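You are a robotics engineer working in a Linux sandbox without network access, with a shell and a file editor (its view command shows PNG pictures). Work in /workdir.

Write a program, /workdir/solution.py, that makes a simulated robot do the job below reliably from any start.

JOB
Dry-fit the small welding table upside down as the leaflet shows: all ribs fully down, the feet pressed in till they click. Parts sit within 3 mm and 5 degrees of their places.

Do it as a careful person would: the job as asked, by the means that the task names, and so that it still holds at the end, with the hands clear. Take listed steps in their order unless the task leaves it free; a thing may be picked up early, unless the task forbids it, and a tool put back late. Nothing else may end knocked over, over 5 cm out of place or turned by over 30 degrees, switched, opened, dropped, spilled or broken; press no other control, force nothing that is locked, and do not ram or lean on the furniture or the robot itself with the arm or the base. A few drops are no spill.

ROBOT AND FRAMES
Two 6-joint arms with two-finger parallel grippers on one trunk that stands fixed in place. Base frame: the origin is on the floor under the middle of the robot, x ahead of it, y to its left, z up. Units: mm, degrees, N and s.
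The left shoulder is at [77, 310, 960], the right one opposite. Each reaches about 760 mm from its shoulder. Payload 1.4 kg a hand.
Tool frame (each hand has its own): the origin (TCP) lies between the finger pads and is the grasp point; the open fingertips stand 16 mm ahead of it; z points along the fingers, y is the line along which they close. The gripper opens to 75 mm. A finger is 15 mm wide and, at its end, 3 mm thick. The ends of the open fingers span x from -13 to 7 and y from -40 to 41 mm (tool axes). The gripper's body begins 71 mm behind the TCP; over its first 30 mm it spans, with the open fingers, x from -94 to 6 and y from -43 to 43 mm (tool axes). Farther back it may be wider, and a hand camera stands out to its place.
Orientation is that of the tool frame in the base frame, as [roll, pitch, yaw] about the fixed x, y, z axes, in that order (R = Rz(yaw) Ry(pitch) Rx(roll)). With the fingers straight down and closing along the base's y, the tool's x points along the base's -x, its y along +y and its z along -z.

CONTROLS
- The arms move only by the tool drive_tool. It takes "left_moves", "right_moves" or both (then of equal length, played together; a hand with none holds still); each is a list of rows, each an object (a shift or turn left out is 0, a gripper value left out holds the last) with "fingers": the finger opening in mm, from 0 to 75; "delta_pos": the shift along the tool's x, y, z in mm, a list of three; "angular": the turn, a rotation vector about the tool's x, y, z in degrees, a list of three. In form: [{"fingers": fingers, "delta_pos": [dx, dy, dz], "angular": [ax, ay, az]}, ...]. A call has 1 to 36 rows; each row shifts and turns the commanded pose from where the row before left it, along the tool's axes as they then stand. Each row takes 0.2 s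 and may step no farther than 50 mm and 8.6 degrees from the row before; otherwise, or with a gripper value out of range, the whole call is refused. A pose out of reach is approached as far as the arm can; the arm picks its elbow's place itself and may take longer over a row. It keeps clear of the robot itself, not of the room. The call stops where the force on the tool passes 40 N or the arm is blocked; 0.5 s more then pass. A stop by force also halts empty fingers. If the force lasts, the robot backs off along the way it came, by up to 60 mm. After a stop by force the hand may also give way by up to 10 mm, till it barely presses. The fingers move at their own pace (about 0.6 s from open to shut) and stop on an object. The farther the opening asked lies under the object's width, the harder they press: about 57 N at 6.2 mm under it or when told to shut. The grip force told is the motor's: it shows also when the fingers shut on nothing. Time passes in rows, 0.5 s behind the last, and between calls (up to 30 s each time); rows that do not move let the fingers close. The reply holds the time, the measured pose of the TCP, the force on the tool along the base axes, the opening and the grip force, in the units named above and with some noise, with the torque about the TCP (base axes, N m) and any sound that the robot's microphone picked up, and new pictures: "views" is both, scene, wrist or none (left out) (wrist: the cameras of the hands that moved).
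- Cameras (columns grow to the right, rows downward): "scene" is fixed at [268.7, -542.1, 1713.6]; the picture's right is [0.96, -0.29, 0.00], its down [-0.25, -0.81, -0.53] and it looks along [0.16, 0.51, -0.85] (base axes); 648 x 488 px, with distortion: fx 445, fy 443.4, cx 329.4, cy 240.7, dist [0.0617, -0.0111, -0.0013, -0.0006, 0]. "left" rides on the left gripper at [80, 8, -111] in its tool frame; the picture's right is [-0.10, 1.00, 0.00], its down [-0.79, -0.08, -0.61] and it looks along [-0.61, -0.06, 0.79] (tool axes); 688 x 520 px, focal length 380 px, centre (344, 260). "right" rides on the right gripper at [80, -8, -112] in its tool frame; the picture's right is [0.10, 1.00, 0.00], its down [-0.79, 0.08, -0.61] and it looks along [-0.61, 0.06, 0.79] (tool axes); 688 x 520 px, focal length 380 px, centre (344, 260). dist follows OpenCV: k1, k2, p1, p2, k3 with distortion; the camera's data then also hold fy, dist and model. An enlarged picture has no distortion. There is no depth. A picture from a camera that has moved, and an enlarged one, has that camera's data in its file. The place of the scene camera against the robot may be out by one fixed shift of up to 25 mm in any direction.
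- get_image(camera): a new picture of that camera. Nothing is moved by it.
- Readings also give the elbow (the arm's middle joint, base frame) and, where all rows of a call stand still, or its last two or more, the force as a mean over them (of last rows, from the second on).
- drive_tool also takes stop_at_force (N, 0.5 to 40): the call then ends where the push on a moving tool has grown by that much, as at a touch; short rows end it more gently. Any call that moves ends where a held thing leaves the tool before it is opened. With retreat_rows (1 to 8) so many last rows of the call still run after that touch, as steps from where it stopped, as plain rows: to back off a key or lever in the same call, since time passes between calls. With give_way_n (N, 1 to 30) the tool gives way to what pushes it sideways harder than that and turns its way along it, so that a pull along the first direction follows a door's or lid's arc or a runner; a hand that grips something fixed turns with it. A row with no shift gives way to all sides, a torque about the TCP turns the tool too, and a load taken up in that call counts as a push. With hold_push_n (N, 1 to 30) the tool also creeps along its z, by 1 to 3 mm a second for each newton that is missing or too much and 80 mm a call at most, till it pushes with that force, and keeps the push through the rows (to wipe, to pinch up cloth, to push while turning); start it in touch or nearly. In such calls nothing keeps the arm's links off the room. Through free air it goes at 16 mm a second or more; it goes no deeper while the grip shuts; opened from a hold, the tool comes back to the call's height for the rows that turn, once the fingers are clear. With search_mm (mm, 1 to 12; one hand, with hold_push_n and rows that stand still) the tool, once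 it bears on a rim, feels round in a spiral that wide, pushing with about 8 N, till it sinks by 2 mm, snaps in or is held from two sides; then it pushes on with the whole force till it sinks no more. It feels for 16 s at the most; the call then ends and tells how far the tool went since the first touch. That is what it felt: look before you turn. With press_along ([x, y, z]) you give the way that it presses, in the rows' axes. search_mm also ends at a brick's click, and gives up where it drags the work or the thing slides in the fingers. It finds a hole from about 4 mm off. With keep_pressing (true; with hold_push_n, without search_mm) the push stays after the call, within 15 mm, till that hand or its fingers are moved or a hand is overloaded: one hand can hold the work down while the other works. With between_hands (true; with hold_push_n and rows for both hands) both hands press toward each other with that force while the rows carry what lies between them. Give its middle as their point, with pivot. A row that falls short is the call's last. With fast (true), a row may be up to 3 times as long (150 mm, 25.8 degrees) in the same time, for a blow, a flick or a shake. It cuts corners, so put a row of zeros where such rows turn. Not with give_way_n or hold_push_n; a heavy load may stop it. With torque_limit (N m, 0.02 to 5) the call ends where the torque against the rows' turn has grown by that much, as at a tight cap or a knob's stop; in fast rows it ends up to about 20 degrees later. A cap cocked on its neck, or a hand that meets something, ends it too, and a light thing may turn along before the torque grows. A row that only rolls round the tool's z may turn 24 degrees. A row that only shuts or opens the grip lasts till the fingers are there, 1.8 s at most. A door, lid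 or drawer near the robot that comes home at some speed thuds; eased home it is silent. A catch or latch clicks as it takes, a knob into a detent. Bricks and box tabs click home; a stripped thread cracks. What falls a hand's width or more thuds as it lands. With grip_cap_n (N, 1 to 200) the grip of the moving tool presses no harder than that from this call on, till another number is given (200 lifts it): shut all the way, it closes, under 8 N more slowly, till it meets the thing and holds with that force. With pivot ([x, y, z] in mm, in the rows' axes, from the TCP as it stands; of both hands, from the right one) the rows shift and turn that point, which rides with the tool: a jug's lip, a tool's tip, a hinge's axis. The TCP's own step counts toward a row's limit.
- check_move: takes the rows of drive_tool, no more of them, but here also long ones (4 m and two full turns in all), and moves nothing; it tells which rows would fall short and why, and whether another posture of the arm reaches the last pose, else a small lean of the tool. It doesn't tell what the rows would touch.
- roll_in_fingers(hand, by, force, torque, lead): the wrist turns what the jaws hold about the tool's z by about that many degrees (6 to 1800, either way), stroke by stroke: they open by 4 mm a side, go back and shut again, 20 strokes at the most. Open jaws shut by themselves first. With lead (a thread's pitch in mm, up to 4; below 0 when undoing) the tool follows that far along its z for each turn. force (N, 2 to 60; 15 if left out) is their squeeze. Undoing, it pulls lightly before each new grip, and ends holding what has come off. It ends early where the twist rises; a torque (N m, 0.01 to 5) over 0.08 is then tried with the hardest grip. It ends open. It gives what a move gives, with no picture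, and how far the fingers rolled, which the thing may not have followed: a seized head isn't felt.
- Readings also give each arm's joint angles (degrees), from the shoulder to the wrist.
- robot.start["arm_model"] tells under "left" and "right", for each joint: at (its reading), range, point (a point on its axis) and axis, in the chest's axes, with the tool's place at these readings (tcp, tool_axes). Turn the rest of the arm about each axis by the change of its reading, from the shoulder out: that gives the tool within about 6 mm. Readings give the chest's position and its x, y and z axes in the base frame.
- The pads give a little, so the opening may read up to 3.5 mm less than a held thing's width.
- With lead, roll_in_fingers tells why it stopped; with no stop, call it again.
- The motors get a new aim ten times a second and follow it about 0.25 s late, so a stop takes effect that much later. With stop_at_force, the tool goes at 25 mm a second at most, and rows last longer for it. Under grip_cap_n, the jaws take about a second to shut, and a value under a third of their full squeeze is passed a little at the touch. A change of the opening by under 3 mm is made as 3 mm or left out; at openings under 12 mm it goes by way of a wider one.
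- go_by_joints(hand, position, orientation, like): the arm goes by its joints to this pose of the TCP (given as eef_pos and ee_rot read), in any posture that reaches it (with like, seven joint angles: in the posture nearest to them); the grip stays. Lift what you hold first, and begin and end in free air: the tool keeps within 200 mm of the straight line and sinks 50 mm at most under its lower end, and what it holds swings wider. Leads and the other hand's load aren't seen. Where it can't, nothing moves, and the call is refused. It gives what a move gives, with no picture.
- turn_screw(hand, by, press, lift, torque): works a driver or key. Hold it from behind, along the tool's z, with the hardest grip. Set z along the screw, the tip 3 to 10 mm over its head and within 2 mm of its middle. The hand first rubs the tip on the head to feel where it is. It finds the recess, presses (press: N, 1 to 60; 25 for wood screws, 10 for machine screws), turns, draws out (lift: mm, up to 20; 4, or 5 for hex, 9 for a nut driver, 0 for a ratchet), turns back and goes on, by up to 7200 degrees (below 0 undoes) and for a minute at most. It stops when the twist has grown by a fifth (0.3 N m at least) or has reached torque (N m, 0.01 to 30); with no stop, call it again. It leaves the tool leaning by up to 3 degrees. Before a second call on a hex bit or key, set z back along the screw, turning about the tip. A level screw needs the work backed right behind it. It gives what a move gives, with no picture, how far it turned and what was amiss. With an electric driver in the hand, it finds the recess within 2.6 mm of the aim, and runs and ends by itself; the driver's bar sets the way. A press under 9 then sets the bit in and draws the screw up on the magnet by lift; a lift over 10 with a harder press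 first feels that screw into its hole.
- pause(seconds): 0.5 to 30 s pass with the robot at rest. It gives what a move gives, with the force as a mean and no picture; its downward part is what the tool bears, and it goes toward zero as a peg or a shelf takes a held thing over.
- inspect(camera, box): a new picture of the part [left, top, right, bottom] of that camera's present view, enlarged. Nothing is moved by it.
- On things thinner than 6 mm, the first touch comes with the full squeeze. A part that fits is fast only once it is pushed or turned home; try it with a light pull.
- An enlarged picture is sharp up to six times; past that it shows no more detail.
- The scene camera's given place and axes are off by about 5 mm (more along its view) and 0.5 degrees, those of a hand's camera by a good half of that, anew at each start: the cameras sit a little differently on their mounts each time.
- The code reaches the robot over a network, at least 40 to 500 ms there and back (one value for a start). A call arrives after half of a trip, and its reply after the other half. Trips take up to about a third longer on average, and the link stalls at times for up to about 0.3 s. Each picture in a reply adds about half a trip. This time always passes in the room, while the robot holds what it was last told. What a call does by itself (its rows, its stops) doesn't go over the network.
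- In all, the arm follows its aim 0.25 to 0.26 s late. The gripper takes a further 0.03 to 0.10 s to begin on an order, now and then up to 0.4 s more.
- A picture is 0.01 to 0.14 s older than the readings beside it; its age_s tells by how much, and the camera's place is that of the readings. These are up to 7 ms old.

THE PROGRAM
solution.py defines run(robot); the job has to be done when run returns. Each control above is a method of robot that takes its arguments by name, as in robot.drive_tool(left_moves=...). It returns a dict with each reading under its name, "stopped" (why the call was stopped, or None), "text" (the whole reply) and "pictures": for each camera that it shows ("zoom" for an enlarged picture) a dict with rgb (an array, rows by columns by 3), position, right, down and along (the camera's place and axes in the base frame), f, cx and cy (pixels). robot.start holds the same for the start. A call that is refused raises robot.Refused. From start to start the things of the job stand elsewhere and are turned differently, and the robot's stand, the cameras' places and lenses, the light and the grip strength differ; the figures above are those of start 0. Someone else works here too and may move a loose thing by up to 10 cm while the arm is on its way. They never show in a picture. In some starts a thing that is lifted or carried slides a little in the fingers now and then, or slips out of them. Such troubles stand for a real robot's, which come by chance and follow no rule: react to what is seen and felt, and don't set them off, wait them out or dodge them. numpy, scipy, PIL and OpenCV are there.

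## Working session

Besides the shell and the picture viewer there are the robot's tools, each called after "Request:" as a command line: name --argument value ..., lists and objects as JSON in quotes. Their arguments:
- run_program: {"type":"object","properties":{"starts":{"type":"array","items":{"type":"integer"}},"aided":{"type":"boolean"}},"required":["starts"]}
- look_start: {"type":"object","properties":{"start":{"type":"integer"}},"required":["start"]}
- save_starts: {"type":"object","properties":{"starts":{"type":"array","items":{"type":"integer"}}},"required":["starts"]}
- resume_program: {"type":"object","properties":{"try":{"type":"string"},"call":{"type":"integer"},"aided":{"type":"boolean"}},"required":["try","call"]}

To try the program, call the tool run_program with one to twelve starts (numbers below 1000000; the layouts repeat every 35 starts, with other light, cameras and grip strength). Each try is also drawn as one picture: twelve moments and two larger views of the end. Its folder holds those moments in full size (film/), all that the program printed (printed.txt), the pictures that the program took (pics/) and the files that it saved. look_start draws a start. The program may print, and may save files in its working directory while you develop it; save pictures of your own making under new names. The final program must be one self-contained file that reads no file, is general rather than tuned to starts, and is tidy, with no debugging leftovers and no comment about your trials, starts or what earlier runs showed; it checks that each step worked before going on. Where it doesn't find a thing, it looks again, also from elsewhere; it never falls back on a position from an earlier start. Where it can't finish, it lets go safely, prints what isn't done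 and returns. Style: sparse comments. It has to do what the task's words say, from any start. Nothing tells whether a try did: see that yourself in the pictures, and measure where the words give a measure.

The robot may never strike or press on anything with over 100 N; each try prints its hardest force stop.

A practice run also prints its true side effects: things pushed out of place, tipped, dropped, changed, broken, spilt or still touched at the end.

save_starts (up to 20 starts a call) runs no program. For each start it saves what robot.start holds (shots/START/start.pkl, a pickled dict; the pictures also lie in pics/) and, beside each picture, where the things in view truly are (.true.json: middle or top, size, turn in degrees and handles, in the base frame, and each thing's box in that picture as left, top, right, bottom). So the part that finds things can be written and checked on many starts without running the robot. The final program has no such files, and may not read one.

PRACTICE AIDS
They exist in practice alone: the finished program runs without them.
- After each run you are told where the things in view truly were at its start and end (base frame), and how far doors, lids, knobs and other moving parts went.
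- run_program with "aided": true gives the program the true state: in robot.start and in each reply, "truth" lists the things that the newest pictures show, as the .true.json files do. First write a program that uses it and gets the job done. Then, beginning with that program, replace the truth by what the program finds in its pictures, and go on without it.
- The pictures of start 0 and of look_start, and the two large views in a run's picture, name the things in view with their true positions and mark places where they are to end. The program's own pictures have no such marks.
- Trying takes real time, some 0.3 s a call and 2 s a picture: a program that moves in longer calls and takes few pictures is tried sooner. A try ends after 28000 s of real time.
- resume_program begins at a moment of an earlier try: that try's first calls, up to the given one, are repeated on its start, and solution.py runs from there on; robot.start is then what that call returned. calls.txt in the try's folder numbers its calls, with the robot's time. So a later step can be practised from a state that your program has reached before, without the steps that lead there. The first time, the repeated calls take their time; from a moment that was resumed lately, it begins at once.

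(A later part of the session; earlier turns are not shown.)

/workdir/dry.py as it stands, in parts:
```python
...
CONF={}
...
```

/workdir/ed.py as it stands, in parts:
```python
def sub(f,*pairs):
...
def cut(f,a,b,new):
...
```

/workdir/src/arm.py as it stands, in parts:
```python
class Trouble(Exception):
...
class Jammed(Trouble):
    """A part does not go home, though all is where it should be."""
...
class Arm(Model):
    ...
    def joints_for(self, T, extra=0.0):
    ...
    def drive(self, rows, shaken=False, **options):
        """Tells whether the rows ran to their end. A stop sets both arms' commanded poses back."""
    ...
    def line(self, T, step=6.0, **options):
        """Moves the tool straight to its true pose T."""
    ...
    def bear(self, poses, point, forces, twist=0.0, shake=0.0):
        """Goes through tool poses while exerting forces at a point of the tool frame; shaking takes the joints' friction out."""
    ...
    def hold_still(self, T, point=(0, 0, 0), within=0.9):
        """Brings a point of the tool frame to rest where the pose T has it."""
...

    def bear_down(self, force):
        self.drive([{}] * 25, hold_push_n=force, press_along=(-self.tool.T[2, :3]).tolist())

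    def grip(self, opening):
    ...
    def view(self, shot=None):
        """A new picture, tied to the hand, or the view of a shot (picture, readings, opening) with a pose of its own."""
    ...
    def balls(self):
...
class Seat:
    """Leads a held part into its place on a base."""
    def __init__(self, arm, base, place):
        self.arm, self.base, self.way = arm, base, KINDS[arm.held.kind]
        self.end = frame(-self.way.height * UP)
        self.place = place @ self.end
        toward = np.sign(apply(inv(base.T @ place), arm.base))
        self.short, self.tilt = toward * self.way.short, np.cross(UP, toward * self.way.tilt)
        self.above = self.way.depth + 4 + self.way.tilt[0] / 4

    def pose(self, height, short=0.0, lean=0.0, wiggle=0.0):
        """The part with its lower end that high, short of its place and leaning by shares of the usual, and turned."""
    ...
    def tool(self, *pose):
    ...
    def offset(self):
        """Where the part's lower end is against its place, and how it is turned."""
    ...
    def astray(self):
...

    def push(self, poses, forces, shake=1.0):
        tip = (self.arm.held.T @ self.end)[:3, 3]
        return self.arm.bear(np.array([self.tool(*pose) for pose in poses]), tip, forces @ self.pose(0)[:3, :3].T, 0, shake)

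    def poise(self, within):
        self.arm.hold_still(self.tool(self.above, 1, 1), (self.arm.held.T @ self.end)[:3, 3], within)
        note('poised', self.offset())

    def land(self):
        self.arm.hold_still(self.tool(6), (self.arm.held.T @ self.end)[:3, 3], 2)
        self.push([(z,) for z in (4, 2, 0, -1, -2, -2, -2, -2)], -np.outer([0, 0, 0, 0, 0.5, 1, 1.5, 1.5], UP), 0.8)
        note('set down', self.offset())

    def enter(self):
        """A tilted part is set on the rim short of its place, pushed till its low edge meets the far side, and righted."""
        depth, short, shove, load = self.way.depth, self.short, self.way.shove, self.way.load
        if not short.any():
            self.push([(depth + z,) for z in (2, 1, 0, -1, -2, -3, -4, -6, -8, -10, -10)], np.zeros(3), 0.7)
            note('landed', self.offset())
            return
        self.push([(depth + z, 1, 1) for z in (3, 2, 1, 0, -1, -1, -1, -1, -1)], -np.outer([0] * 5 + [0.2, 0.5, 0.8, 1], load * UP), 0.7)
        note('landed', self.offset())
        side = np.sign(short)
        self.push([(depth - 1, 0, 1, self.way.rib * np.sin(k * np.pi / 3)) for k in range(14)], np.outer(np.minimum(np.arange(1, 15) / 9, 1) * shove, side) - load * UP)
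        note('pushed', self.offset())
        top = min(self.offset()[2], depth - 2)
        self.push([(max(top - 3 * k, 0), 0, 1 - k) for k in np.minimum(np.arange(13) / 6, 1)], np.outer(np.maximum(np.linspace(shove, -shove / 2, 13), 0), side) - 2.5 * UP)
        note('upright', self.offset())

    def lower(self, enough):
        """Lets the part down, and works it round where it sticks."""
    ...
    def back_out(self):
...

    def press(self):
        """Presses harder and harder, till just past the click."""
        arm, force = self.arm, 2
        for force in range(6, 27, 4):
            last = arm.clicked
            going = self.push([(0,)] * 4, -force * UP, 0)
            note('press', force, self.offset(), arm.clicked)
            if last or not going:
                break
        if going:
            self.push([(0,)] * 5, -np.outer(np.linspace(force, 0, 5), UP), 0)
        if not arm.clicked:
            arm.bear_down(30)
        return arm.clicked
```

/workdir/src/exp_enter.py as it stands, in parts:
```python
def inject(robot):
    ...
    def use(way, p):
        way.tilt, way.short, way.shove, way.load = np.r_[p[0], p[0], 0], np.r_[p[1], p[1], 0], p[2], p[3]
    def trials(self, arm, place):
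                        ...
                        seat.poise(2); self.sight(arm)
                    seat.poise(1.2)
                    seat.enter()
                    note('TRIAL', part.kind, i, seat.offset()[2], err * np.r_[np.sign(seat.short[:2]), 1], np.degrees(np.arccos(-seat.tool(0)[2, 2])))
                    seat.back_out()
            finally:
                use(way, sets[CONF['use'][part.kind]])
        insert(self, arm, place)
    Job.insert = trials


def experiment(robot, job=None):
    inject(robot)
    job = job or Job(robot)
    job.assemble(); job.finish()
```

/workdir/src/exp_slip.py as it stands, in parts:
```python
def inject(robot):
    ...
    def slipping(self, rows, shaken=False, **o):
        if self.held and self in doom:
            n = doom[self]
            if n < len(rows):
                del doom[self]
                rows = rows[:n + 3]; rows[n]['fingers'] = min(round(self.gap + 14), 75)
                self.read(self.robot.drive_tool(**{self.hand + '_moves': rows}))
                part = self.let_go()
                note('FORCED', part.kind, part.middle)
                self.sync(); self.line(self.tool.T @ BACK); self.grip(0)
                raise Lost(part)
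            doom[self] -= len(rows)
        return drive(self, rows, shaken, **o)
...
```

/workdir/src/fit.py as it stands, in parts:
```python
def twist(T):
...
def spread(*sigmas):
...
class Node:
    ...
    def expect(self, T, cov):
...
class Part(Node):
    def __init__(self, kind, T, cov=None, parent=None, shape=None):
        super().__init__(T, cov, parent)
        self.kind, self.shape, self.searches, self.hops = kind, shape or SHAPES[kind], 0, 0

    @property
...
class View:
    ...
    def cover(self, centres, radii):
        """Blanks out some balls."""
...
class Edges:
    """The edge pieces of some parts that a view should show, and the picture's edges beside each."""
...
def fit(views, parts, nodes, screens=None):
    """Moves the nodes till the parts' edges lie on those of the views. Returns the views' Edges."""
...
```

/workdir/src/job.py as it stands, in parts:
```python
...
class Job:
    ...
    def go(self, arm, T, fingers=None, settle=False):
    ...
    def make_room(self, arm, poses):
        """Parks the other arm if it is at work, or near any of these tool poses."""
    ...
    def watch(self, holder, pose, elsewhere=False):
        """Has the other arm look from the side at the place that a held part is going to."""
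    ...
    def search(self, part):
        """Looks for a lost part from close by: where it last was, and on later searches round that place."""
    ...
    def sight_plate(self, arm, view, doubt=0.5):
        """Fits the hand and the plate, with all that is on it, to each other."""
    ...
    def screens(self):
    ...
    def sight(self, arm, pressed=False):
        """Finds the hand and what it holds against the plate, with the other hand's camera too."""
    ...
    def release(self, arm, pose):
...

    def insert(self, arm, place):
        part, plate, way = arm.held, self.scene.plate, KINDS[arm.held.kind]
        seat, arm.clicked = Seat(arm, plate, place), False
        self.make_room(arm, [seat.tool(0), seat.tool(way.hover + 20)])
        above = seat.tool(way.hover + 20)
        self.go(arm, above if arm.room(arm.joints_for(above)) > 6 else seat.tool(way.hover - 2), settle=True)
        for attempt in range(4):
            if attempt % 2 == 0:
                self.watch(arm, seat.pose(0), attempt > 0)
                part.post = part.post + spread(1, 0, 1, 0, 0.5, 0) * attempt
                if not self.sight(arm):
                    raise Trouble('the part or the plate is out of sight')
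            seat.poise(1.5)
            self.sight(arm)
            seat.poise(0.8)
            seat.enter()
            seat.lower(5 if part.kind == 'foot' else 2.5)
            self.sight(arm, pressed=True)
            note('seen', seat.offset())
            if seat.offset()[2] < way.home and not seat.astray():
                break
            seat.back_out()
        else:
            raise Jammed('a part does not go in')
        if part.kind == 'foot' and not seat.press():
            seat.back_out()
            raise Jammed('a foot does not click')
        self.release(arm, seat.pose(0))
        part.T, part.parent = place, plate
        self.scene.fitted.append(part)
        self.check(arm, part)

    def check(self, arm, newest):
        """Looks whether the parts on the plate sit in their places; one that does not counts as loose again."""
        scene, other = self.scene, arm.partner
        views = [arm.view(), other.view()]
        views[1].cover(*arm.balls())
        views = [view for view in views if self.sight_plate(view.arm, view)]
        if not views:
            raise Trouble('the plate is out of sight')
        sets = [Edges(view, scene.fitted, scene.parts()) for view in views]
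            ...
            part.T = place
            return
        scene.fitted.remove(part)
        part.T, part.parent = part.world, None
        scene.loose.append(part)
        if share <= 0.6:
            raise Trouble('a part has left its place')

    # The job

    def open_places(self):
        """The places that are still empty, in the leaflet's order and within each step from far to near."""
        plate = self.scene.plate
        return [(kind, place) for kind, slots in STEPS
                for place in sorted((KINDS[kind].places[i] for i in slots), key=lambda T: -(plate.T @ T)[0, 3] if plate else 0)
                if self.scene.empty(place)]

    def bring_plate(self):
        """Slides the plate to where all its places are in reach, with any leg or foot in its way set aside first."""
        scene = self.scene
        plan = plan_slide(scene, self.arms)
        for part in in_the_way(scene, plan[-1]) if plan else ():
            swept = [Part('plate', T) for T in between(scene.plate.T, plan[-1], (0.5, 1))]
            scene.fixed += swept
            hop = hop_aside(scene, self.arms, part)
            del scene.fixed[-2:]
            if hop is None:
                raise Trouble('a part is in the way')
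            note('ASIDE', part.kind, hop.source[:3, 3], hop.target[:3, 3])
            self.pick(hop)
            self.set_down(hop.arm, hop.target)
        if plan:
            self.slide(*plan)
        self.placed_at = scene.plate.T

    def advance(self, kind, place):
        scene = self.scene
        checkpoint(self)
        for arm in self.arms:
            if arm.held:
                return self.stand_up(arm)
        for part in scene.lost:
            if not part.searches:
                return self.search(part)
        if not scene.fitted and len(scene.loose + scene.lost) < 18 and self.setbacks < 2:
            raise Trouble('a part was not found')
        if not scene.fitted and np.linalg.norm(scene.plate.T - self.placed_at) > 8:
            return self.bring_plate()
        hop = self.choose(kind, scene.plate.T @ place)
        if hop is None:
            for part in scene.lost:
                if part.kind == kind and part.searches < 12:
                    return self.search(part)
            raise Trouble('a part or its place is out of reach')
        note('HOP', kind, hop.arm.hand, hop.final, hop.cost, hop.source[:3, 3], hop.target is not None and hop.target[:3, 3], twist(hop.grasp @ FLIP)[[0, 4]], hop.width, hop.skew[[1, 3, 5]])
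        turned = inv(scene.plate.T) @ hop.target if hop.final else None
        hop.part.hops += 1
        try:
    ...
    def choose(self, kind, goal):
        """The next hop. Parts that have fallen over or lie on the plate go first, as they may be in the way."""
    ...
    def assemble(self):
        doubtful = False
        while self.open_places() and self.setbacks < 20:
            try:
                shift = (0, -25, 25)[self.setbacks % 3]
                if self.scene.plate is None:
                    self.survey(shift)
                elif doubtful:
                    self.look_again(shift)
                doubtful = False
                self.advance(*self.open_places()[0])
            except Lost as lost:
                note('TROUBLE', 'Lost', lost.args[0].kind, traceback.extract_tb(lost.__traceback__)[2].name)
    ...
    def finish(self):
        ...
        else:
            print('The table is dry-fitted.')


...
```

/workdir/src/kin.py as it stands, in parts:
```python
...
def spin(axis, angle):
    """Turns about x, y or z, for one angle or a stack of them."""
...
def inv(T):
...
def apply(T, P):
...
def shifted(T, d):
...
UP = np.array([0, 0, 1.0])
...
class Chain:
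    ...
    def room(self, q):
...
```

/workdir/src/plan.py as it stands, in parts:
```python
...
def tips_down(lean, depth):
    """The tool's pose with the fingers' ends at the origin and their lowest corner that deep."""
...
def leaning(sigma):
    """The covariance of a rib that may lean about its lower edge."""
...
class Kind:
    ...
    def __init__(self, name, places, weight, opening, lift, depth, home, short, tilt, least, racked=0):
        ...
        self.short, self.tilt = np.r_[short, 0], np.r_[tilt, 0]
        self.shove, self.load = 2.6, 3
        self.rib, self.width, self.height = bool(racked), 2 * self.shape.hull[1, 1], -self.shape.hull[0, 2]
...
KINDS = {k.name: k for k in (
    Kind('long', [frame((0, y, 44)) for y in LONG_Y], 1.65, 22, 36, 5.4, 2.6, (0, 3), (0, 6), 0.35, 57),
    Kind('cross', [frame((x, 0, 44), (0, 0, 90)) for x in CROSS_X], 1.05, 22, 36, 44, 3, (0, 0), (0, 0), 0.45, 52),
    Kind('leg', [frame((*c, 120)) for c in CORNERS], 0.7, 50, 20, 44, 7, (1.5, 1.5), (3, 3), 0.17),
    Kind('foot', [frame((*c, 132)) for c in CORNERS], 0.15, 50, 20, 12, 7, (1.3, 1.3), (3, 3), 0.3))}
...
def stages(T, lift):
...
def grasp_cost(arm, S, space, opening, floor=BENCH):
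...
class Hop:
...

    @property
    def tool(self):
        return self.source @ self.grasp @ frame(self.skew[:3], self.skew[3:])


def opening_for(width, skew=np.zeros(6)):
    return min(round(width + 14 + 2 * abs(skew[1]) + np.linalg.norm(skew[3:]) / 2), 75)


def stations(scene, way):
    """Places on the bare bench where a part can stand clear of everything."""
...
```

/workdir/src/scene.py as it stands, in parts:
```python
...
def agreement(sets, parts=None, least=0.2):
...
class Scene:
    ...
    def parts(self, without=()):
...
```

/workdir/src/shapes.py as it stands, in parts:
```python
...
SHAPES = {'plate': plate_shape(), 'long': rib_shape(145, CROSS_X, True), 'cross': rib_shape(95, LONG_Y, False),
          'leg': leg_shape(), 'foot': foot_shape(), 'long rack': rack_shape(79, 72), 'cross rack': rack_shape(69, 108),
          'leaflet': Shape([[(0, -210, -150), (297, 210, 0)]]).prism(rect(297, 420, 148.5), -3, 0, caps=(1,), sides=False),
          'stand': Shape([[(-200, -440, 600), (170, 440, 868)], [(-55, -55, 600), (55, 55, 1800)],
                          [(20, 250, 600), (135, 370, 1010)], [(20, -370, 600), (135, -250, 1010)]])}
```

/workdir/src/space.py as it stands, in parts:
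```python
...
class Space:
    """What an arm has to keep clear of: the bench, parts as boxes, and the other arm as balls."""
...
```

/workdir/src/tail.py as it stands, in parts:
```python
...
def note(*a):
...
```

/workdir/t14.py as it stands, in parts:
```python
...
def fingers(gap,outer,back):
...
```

```bash
cd /workdir && cat ed.py | head -30 && python - <<'E'
from ed import *
sub('arm.py', '''        side = np.sign(short)
        self.push([(depth - 1, 0, 1, self.way.rib * np.sin(k * np.pi / 3)) for k in range(14)], np.outer(np.minimum(np.arange(1, 15) / 9, 1) * shove, side) - load * UP)
        note('pushed', self.offset())
        top = min(self.offset()[2], depth - 2)
        self.push([(max(top - 3 * k, 0), 0, 1 - k) for k in np.minimum(np.arange(13) / 6, 1)], np.outer(np.maximum(np.linspace(shove, -shove / 2, 13), 0), side) - 2.5 * UP)
''', '''        shove, beyond = shove * np.sign(short), -self.way.beyond
        rising, fading = np.minimum(np.arange(1, 15) / 9, 1), np.maximum(np.linspace(1, -0.5, 13), 0)
        poses = [(depth - 1, beyond * share, 1, self.way.rib * np.sin(k * np.pi / 3)) for k, share in enumerate(rising)]
        self.push(poses, np.outer(rising, shove) - load * UP)
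        note('pushed', self.offset())
        top, righted = min(self.offset()[2], depth - 2), np.minimum(np.arange(13) / 6, 1)
        poses = [(max(top - 3 * k, 0), beyond * share, 1 - k) for k, share in zip(righted, fading)]
        self.push(poses, np.outer(fading, shove) - 2.5 * UP)
''')
sub('plan.py', "self.shove, self.load = 2.6, 3", "self.shove, self.load, self.beyond = 2.6, 3, 0")
cut('arm.py', "\n    def press(self):", None, "")
sub('arm.py', '''    def bear_down(self, force):
        self.drive([{}] * 25, hold_push_n=force, press_along=(-self.tool.T[2, :3]).tolist())
''', '''    def press(self, T, point):
        """Presses straight down with a point of the tool frame, harder and harder, till just past a click."""
        force = np.zeros(3)
        for push in range(6, 31, 4):
            last, force[2] = self.clicked, -push
            going = self.bear(np.array([T] * 3), point, force)
            note('press', push, apply(self.tool.T, point) - apply(T, point), self.clicked)
            if last or not going:
                break
            force[:2] += 0.25 * (apply(T, point) - apply(self.tool.T, point))[:2]
        if going:
            self.bear(np.array([T] * 5), point, np.outer(np.linspace(0.8, 0, 5), force))
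        return self.clicked
''')
sub('arm.py', '''        self.above = self.way.depth''', '''        self.above = self.way.depth''')
sub('arm.py', '''    def push(self, poses, forces, shake=1.0):
        tip = (self.arm.held.T @ self.end)[:3, 3]
        return self.arm.bear(np.array([self.tool(*pose) for pose in poses]), tip, forces @ self.pose(0)[:3, :3].T, 0, shake)

    def poise(self, within):
        self.arm.hold_still(self.tool(self.above, 1, 1), (self.arm.held.T @ self.end)[:3, 3], within)
''', '''    @property
    def tip(self):
        return (self.arm.held.T @ self.end)[:3, 3]

    def push(self, poses, forces, shake=1.0):
        return self.arm.bear(np.array([self.tool(*pose) for pose in poses]), self.tip, forces @ self.pose(0)[:3, :3].T, 0, shake)

    def poise(self, within):
        self.arm.hold_still(self.tool(self.above, 1, 1), self.tip, within)
''', "self.arm.hold_still(self.tool(6), (self.arm.held.T @ self.end)[:3, 3], 2)", "self.arm.hold_still(self.tool(6), self.tip, 2)")
E
tail -30 src/arm.py; cat src/space.py
```

```text
def sub(f,*pairs):
    f='/workdir/src/'+f; s=open(f).read()
    for a,b in zip(pairs[::2],pairs[1::2]):
        assert s.count(a)==1,(f,a,s.count(a))
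        s=s.replace(a,b)
    open(f,'w').write(s)
def cut(f,a,b,new):
    f='/workdir/src/'+f; s=open(f).read(); i=s.index(a); j=s.index(b,i) if b else len(s)
    open(f,'w').write(s[:i]+new+s[j:])
            self.push([(depth + z,) for z in (2, 1, 0, -1, -2, -3, -4, -6, -8, -10, -10)], np.zeros(3), 0.7)
            note('landed', self.offset())
            return
        self.push([(depth + z, 1, 1) for z in (3, 2, 1, 0, -1, -1, -1, -1, -1)], -np.outer([0] * 5 + [0.2, 0.5, 0.8, 1], load * UP), 0.7)
        note('landed', self.offset())
        shove, beyond = shove * np.sign(short), -self.way.beyond
        rising, fading = np.minimum(np.arange(1, 15) / 9, 1), np.maximum(np.linspace(1, -0.5, 13), 0)
        poses = [(depth - 1, beyond * share, 1, self.way.rib * np.sin(k * np.pi / 3)) for k, share in enumerate(rising)]
        self.push(poses, np.outer(rising, shove) - load * UP)
        note('pushed', self.offset())
        top, righted = min(self.offset()[2], depth - 2), np.minimum(np.arange(13) / 6, 1)
        poses = [(max(top - 3 * k, 0), beyond * share, 1 - k) for k, share in zip(righted, fading)]
        self.push(poses, np.outer(fading, shove) - 2.5 * UP)
        note('upright', self.offset())

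    def lower(self, enough):
        """Lets the part down, and works it round where it sticks."""
        height, stuck = self.offset()[2], 0
        while height > enough and stuck < 3 and not self.astray():
            if stuck:
                self.push([(max(height - 5, 0), 0, 0, np.sin(k * 1.2)) for k in range(17)], circling(17, 1.5 + stuck) - 3 * UP)
            else:
                self.push([(max(height - 3 * k, -1),) for k in range(1, 6)], -3 * UP)
            before, height = height, self.offset()[2]
            stuck = stuck + 1 if before - height < 2 else 0
            note('lowered', self.offset())

    def back_out(self):
        height = self.offset()[2]
        self.push([(z,) for z in np.linspace(height, self.above, 4 + max(int((self.way.depth - height) / 4), 0))], np.zeros(3))


@lru_cache
def gripper_balls(gap):
    """Balls (x, y, z, radius) that fill the fingers, the gripper's body and the camera, in the tool frame."""
    balls = []
    for z in (14.5, 11, 6.5, 1, -6, -15, -26, -38, -52):
        back = np.interp(-z, (-16, 6, 31, 44, 52), (-5, -17, -42, -70, -94))
        r = np.interp(-z, (-16, 16, 58), (3, 7, 24)) / 2
        balls += [(x, side * (gap / 2 + r), z, r) for x in np.linspace(back + r, 8 - r, 3 + (z < 0) + (z < -30)) for side in (-1, 1)]
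    balls += [(x, y, -80, 20) for x in (-75, -44, -12) for y in (-28, 0, 28)]
    balls += [(x, 0, -110, 13) for x in (0, 20, 40, 60)]
    return np.array(balls + [(-44, 0, -120, 34), (-44, 0, -166, 36), (88, 0, -111, 22)])


def hull_balls(shape):
    """Small balls along the edges of a shape's bounding box."""
    low, high = shape.hull + [[2.5], [-2.5]]
    P = np.stack(np.meshgrid(*[np.linspace(a, b, 1 + int(np.ceil((b - a) / 11))) for a, b in zip(low, high)]), -1).reshape(-1, 3)
    P = P[(np.isclose(P, low) | np.isclose(P, high)).sum(1) >= 2]
    return np.c_[P, np.full(len(P), 2.5)]


def arm_balls(arm, q, T, gap, held=None):
    """Centres and radii for the arm at the readings q, its tool being at T; held is (shape, pose in the hand)."""
    balls = gripper_balls(round(gap))
    if held:
        extra = hull_balls(held[0])
        balls = np.vstack([balls, np.c_[apply(held[1], extra[:, :3]), extra[:, 3]]])
    J = apply(arm.ends(arm.theta)[0], arm.joints(q))
    upper, fore = np.linspace(0, 1, 4)[:-1, None], np.linspace(0, 1, 6)[:, None]
    links = [J[..., :1, :] * (1 - upper) + J[..., 1:2, :] * upper, J[..., 1:2, :] * (1 - fore) + J[..., 2:3, :] * fore,
             J[..., 3:, :] - 66 * arm.wrist(q)[..., None, :3, 0]]
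    return np.concatenate([apply(T, balls[:, :3]), *links], -2), np.r_[balls[:, 3], [55] * 4, [44] * 6]


STAND = Part('stand', np.eye(4))


class Space:
    """What an arm has to keep clear of: the bench, parts as boxes, and the other arm as balls."""
    FAR = 40.0

    def __init__(self, parts, balls=None, exact=False):
        self.boxes = [(inv(p.world @ frame(box.mean(0))), np.ptp(box, axis=0) / 2)
                      for p in parts for box in ([p.shape.hull] if p.kind in KINDS and not exact else p.shape.boxes)]
        self.balls = balls

    def clearance(self, P, r, floor=BENCH):
        """The least distance of each pose's balls, up to FAR."""
        P = P.astype(np.float32)
        least = np.minimum((P[..., 2] - r).min(-1) - floor, self.FAR)
        low, high = (P - r[:, None]).min(-2), (P + r[:, None]).max(-2)
        for U, half in self.boxes:
            centre, reach = inv(U)[:3, 3], np.abs(U[:3, :3]).T @ half + self.FAR
            near = np.flatnonzero(((low < centre + reach) & (high > centre - reach)).all(-1))
            if len(near):
                d = np.abs(apply(U.astype(np.float32), P[near])) - half
                d = np.sqrt((np.maximum(d, 0) ** 2).sum(-1)) + np.minimum(d.max(-1), 0)
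                least[near] = np.minimum(least[near], (d - r).min(-1))
        if self.balls is not None:
            C, radii = self.balls
            for i in np.flatnonzero(((low < C.max(0) + 100) & (high > C.min(0) - 100)).all(-1)):
                least[i] = min(least[i], (cdist(P[i], C) - r[:, None] - radii).min() - 6)
        return least

    def around(self, arm, q, T, gap, held=None, floor=BENCH):
        """An arm's clearance at each of its postures, that of its hand from the robot's stand included."""
        P, r = arm_balls(arm, q, T, gap, held)
        return np.minimum(self.clearance(P, r, floor), Space([STAND]).clearance(P[:, :-10], r[:-10], 0))


def route(arm, space, goal, gap, held, inland, height):
    """A way from the arm's present joints to the goal's, as small steps with their clearance.

    It keeps that high over the bench if it can; a load it takes little higher, and away from the bench's edge.
    """
    def clearance(q):
        return space.around(arm, q, arm.pose(q, arm.USUAL), gap, held)

    def risk(q):
        T = arm.pose(q, arm.USUAL)
        P, r = arm_balls(arm, q, T, gap, held)
        above = (P[..., 2] - r).min(-1) - BENCH - height
        fall = np.maximum(above - 20, 0) / 6 + np.clip(150 - inland(T[:, :3, 3]), 0, 150) / 2
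        return np.clip(-above, 0, 30) + fall * bool(held)

    def steps(a, b):
        return np.linspace(a, b, 2 + int(np.linalg.norm((b - a) * arm.LEVER) / 12))

    def passable(q, clear):
        """Near its ends a way may be as narrow as they are."""
        return clear > np.minimum((at_ends - 1.5 + 0.1 * cdist(q * arm.LEVER, ends * arm.LEVER)).min(1), 7)

    ends = np.array([arm.q, goal])
    at_ends = clearance(ends)
    if at_ends[1] < 0 or arm.room(goal) < 0.5:
        return None
    A, B = arm.pose(ends, arm.USUAL)
    poses, rng = [], np.random.default_rng(0)
    for T in between(A, B, (0.2, 0.4, 0.6, 0.8)) if held else ():
        poses += [shifted(T, (back, 0, min(A[2, 3], B[2, 3]) + height - 15 - T[2, 3])) for back in (0, -80)]
    for T in (A, B):
        home = np.r_[arm.base[:2] - T[:2, 3], 0] / np.linalg.norm(arm.base[:2] - T[:2, 3])
        poses += [shifted(T, home * back + (0, 0, up)) for up in (30, 70, 120, 180) for back in (0, 40, 100, 180)]
        poses += [T @ frame((0, 0, -back)) for back in (40, 100)]
    for _ in range(40):
        az = rng.uniform(ends[:, 0].min() - 25, ends[:, 0].max() + 25)
        at = arm.base + rotm((0, 0, az)) @ (rng.uniform(200, 420), 0, rng.uniform(-30, 110))
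        poses.append(down(at, az + rng.uniform(-70, 70), rng.uniform(0, 45)))
    vias = arm.aim(np.array(poses))
    vias = vias[arm.room(vias) > 3]
    nodes = np.vstack([ends, vias[passable(vias, clearance(vias))]])
    length, risks = cdist(nodes * arm.LEVER, nodes * arm.LEVER), risk(nodes)
    cost = 40 + length * (1 + np.minimum.outer(risks, risks) / 12)
    known, best, least = {}, None, 1e6
    for attempt in range(400):
        total, before = dijkstra(cost, indices=0, return_predecessors=True)
        if total[1] >= least * (1 - attempt / 300 * bool(best)) - 1:
            break
        way = [1]
        while way[0]:
            way.insert(0, before[way[0]])
        legs = list(zip(way, way[1:]))
        for a, b in set(legs) - set(known):
            q = steps(nodes[a], nodes[b])
            c = known[a, b] = clearance(q)
            known[b, a] = c[::-1]
            extra = (np.maximum(30 - c, 0) ** 2).sum() / 5 + risk(q).sum() if passable(q, c).all() else 1e7
            cost[a, b] = cost[b, a] = 40 + length[a, b] + extra
        if sum(cost[leg] for leg in legs) < least:
            best, least = legs, sum(cost[leg] for leg in legs)
    return best and (np.vstack([steps(nodes[a], nodes[b]) for a, b in best]), np.concatenate([known[leg] for leg in best]))
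```

```bash
cd /workdir && python - <<'E'
from ed import *
sub('fit.py', "        self.kind, self.shape, self.searches, self.hops = kind, shape or SHAPES[kind], 0, 0\n",
 "        self.kind, self.shape, self.latched = kind, shape or SHAPES[kind], False\n        self.searches = self.hops = self.presses = 0\n")
cut('job.py', "    def insert(self, arm, place):", "    # The job", '''    def insert(self, arm, place):
        part, scene, way = arm.held, self.scene, KINDS[arm.held.kind]
        seat, arm.clicked = Seat(arm, scene.plate, place), False
        under = [p for p in scene.fitted if np.linalg.norm(p.T[:2, 3] - place[:2, 3]) < 5]
        self.make_room(arm, [seat.tool(0), seat.tool(way.hover + 20)])
        above = seat.tool(way.hover + 20)
        self.go(arm, above if arm.room(arm.joints_for(above)) > 6 else seat.tool(way.hover - 2), settle=True)
        for attempt in range(4):
            if attempt % 2 == 0:
                self.watch(arm, seat.pose(0), attempt > 0)
                part.post = part.post + spread(1, 0, 1, 0, 0.5, 0) * attempt
                if not self.sight(arm):
                    raise Trouble('the part or the plate is out of sight')
                if under:
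                    self.check(arm, under)
            seat.poise(1.5)
            self.sight(arm)
            seat.poise(0.8)
            seat.enter()
            seat.lower(5 if part.kind == 'foot' else 2.5)
            self.sight(arm, pressed=True)
            note('seen', seat.offset())
            if seat.offset()[2] < way.home and not seat.astray():
                break
            seat.back_out()
        else:
            raise Jammed('a part does not go in')
        part.latched = part.kind == 'foot' and arm.press(seat.tool(0), seat.tip)
        self.release(arm, seat.pose(0))
        part.T, part.parent = place, scene.plate
        scene.fitted.append(part)
        self.check(arm, [p for p in scene.fitted if p.kind == part.kind and not p.latched], part)

    def press_home(self, foot):
        """Presses on a foot with shut fingers."""
        foot.presses += 1
        leans, tips = np.array([0, 12, 24, 36, 48]), (1, 0, 16)
        touches = spin(2, np.arange(0, 360, 15))[:, None] @ np.array([tips_down(lean, 0) for lean in leans])
        poses, space = stages(foot.world @ touches, 30), Space(self.scene.parts([foot]))
        cost = np.array([grasp_cost(arm, poses, space, 0) + (leans / 25) ** 2 for arm in self.arms])
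        a, *best = np.unravel_index(cost.argmin(), cost.shape)
        arm, touch = self.arms[a], touches[tuple(best)]
        self.make_room(arm, [foot.world @ touch])
        self.go(arm, shifted(foot.world @ touch, 30 * UP), 0, settle=True)
        if not self.sight_plate(arm, arm.view()):
            raise Trouble('the plate is out of sight')
        T, arm.clicked = foot.world @ touch, False
        arm.hold_still(shifted(T, 8 * UP), tips)
        arm.line(T, step=2)
        foot.latched = arm.press(T, tips)
        arm.line(shifted(T, 30 * UP), step=4)

    def check(self, arm, parts, newest=None):
        """Looks whether these parts sit in their places on the plate."""
        views = [arm.view(), arm.partner.view()]
        views[1].cover(*arm.balls())
        views = [view for view in views if self.sight_plate(view.arm, view)]
        if not views:
            raise Trouble('the plate is out of sight')
        sets = [Edges(view, self.scene.fitted, self.screens()) for view in views]
        for edges in sets:
            edges.search(6, 4)
        for part in parts:
            share, count = agreement(sets, [part])
            note(' sits', part.kind, share, count) if newest is None else 0
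            if part is newest or share < 0.65 and count > 15:
                self.check_seat(part, views)

    def check_seat(self, part, views):
        """A part that is not in its place counts as loose again."""
        scene, place, shares = self.scene, part.T, []
        for rise, tilt, lean in ((0.3, 0.2, 0.5), (2, 0.6, 5)):
            part.expect(place, spread(0.4, 0.4, rise, tilt, tilt, 0.4) + leaning(lean) * (part.kind == 'long'))
            seen = fit(views, [part], [part], self.screens())
            off, (share, count) = twist(inv(place) @ part.T), agreement(seen)
            note('check', part.kind, rise == 2, share, count, off, seen)
            shares.append(share)
        near = np.abs(off[:3]).max() < 2.4 and np.abs(off[3:]).max() < 3.5
        if count < 8 or max(shares) > 0.6 and (near or shares[0] > shares[1] - 0.08):
            part.T = place
            return
        scene.fitted.remove(part)
        part.T, part.parent = part.world, None
        scene.loose.append(part)
        raise Jammed('a part is not fully down') if share > 0.6 else Trouble('a part has left its place')

''')
sub('job.py', '''    def bring_plate(self):''', '''    def unlatched(self, most=np.inf):
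        """The feet that sit in their legs but have not clicked, after fewer presses than that."""
        return [p for p in self.scene.fitted if p.kind == 'foot' and not p.latched and p.presses < most]

    def bring_plate(self):''',
'''    def advance(self, kind, place):
''', '''    def advance(self):
''',
'''        for part in scene.lost:
            if not part.searches:
                return self.search(part)
''', '''        for foot in self.unlatched(3):
            return self.press_home(foot)
        for part in scene.lost:
            if not part.searches:
                return self.search(part)
''',
'''        hop = self.choose(kind, scene.plate.T @ place)
''', '''        kind, place = self.open_places()[0]
        hop = self.choose(kind, scene.plate.T @ place)
''',
"while self.open_places() and self.setbacks < 20:", "while (self.open_places() or self.unlatched(3)) and self.setbacks < 20:",
"self.advance(*self.open_places()[0])", "self.advance()",
'''        else:
            print('The table is dry-fitted.')''', '''        if self.unlatched():
            print('Feet that have not clicked:', len(self.unlatched()))
        elif not left:
            print('The table is dry-fitted.')''')
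E
grep -n "bear_down\|options" src/*.py | grep -v exp; cat build.sh; grep -n "def spin" -A4 src/kin.py
```

```text
src/arm.py:90:    def drive(self, rows, shaken=False, **options):
src/arm.py:93:            reply = self.robot.drive_tool(**{self.hand + '_moves': rows}, **options)
src/arm.py:101:        if short or options:
src/arm.py:123:    def line(self, T, step=6.0, **options):
src/arm.py:127:        return self.glide(self.joints_for(between(self.tool.T, T, np.linspace(0, 1, count + 1)[1:])), **options)
src/plan.py:229:    way, options = KINDS[part.kind], []
src/plan.py:243:                options += [Hop(c, arm, part, part.T, g, width=width, skew=skew) for c, g in zip(cost, grasps) if np.isfinite(c)]
src/plan.py:244:    options = sorted(options, key=lambda h: h.cost)[:100]
src/plan.py:245:    for hop in options:
src/plan.py:247:    for hop in sorted(options, key=lambda h: h.cost)[:12]:
src/tail.py:4:np.set_printoptions(precision=2, suppress=True, linewidth=250)
#!/bin/bash
# ./build.sh dev | final
cd /workdir/src; F="kin.py shapes.py fit.py model.py find.py space.py scene.py plan.py arm.py job.py"
if [ "$1" = final ]; then cat $F | grep -vE '^\s*(note|checkpoint)\(' > ../solution.py
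else (echo "import os; os.environ['OPENBLAS_NUM_THREADS']='1'"; cat $F tail.py) > ../solution.py; fi
cd ..; python -m py_compile solution.py && wc -l solution.py
30:def spin(axis, angle):
31-    """Turns about x, y or z, for one angle or a stack of them."""
32-    a, i, j = np.radians(angle), (axis + 1) % 3, (axis + 2) % 3
33-    T = np.tile(np.eye(4), np.shape(a) + (1, 1))
34-    T[..., i, i] = T[..., j, j] = np.cos(a)
```

```bash
cd /workdir && python - <<'E'
from ed import *
sub('arm.py', "def drive(self, rows, shaken=False, **options):", "def drive(self, rows, shaken=False):", "self.robot.drive_tool(**{self.hand + '_moves': rows}, **options)", "self.robot.drive_tool(**{self.hand + '_moves': rows})", "if short or options:", "if short:")
sub('exp_enter.py', "way.tilt, way.short, way.shove, way.load = np.r_[p[0], p[0], 0], np.r_[p[1], p[1], 0], p[2], p[3]", "way.tilt, way.short, way.beyond, way.shove, way.load = np.r_[p[0], p[0], 0], np.r_[p[1], p[1], 0], p[2] / p[1], p[3], p[4]",
"    Job.insert = trials\n", """    Job.insert = trials
    press, n = Arm.press, [0]
    def skipping(self, T, point):
        n[0] += bool(self.held)
        if self.held and n[0] in CONF.get('skip', ()):
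            note('SKIP'); return False
        return press(self, T, point)
    Arm.press = skipping
""")
E
cat > conf.json <<'E'
{"most":5,"exp":"/workdir/src/exp_enter.py","rounds":2,"use":{"foot":2},"skip":[2],
"sets":{"foot":[[3,1.3,5,2.6,2.5],[5,2,5,2.6,2.5],[7,2.5,5,3,1.5],[7,2.5,8,3,2],[4,1.5,8,3.5,2],[7,2.5,5,2,0.8]]}}
E
./build.sh dev && timeout 500 python dry.py "range(0,1)" 1 | tail -5
```

```text
2422 solution.py
Traceback (most recent call last):
  File "/workdir/dry.py", line 52, in <module>
    t0=time.time(); j=DJ(s,np.random.default_rng(int(sys.argv[2])+s*100) if len(sys.argv)>2 else None); j.go_on()
                                                                                                        ~~~~~~~^^
  File "/workdir/dry.py", line 44, in go_on
    try: j.advance(*j.open_places()[0])
         ~~~~~~~~~^^^^^^^^^^^^^^^^^^^^^
TypeError: Job.advance() takes 1 positional argument but 3 were given
```

```bash
cd /workdir && sed -i 's/j.advance(\*j.open_places()\[0\])/j.advance()/' dry.py && sed -n 1,60p dry.py | grep -n "fitted" ; sed -i 's/scene.fitted.append(part)/part.latched=True; scene.fitted.append(part)/' dry.py; timeout 500 python dry.py "range(0,1)" 1 | tail -5
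```

```text
0 slide[-60.   0.]-45 l4 l4 l5 l5 r6 r6 r9 r7 r5 r6 l8 l11 l3 l4 l13 r7 r6 r5 {'long': (59, 111), 'cross': (89, 118), 'leg': (97, 139), 'foot': (125, 143)} rows 4570 12s
```

```bash
cd /workdir && sed -n 1,52p dry.py
```

```text
from dev import *
import dev,sys,traceback
from t30 import scene as load_scene
CONF={}
dev.CONF=CONF; dev.traceback=traceback; dev.checkpoint=lambda j:None
class FA(Arm):
    def __init__(s,m,st,job):
        s.__dict__.update(m.__dict__); s.side=1 if s.hand=='left' else -1; s.job=job
        s.mount=inv(read_pose(st,s.hand))@campose(st['pictures'][s.hand]); s.tool,s.held,s.load,s.clicked,s.gap,s.bumped=Node(np.eye(4)),None,0.,False,0,False
        s.sample=View(st['pictures'][s.hand],s.tool,s.mount,0); s.rows=0
        s.q=s.joints_for(Job.parking(s)); s.tool.T=s.pose(s.q)
    def play(s,qs,extra=0.,fingers=None,nudge=0.,shaken=False):
        if s.room(qs).min()<0: s.job.log.append('LIMIT%.0f'%s.room(qs).min())
        if s.held and len(qs)>18: s.job.H.setdefault(s.held.kind,[]).append(float(np.mean(apply(s.pose(qs[:max(len(qs)-15,1)],s.USUAL)@s.held.T,s.held.shape.hull[0]*(0,0,1))[...,2])-BENCH))
        s.q=qs[-1]; s.tool.T=s.pose(s.q,s.gravity(s.q)-s.carrying(s.q)-(np.array(extra)[-1] if np.ndim(extra) else 0)); s.rows+=len(qs)
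        if fingers is not None: s.gap=fingers
        s.clicked=True; return True
    def sync(s): pass
    def grip(s,o): s.gap=o or s.job.width-.5
    def view(s,shot=None): return s.sample
class DJ(Job):
    def __init__(j,s,rng=None):
        j.scene,A=load_scene(s); st=start(s); j.log=[]; j.H={}
        if rng is not None:
            C=frame((*rng.normal(size=2)*5,0),(0,0,rng.normal()*1.))
            for p in j.scene.parts(): p.T=C@p.T
        j.arms=[FA(m,st,j) for m in A]; j.arms[0].partner,j.arms[1].partner=j.arms[::-1]
        j.busy,j.placed_at,j.setbacks=None,np.eye(4),0
    def spot(j,*a): pass
    def sight_plate(j,*a): return True
    sight=sight_held=lambda j,*a,**k:True
    def check(j,*a): pass
    def take(j,hop): j.width=hop.width; Job.take(j,hop)
    def pick(j,hop): j.log.append(hop.arm.hand[0]+('%.0f'%hop.cost if hop.final else '>' if hop.target is not None else 'R%.0f>'%hop.cost)); Job.pick(j,hop)
    def grip_plate(j,arm,grasp,gap): arm.line(j.scene.plate.T@grasp)
    def slide(j,arm,grasp,gap,target):
        j.log.append('slide%s%.0f'%((target-j.scene.plate.T)[:2,3].round(),rotv(inv(j.scene.plate.T)@target)[2])); Job.slide(j,arm,grasp,gap,target)
    def hand_over(j,g): r=Job.hand_over(j,g); j.log.append('H' if r else 'NOH'); return r
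    def lay_down(j,arm): j.log.append('LAY'); Job.lay_down(j,arm); p=j.scene.lost.pop(); j.scene.loose.append(p)
    def go_on(j,until=None):
        n=0
        while j.open_places() and n<60 and not(until and until()):
            n+=1
            try: j.advance()
            except Trouble as t:
                j.log.append('!!'+str(t)+'@'+'/'.join(f.name for f in traceback.extract_tb(t.__traceback__)[2:])); j.setbacks+=1
                if j.setbacks>3: break
dev.fit=lambda *a,**k:[]; dev.agreement=lambda *a,**k:(0,0)
if __name__=='__main__':
    for s in eval(sys.argv[1]):
        if s==16: continue
        t0=time.time(); j=DJ(s,np.random.default_rng(int(sys.argv[2])+s*100) if len(sys.argv)>2 else None); j.go_on()
```

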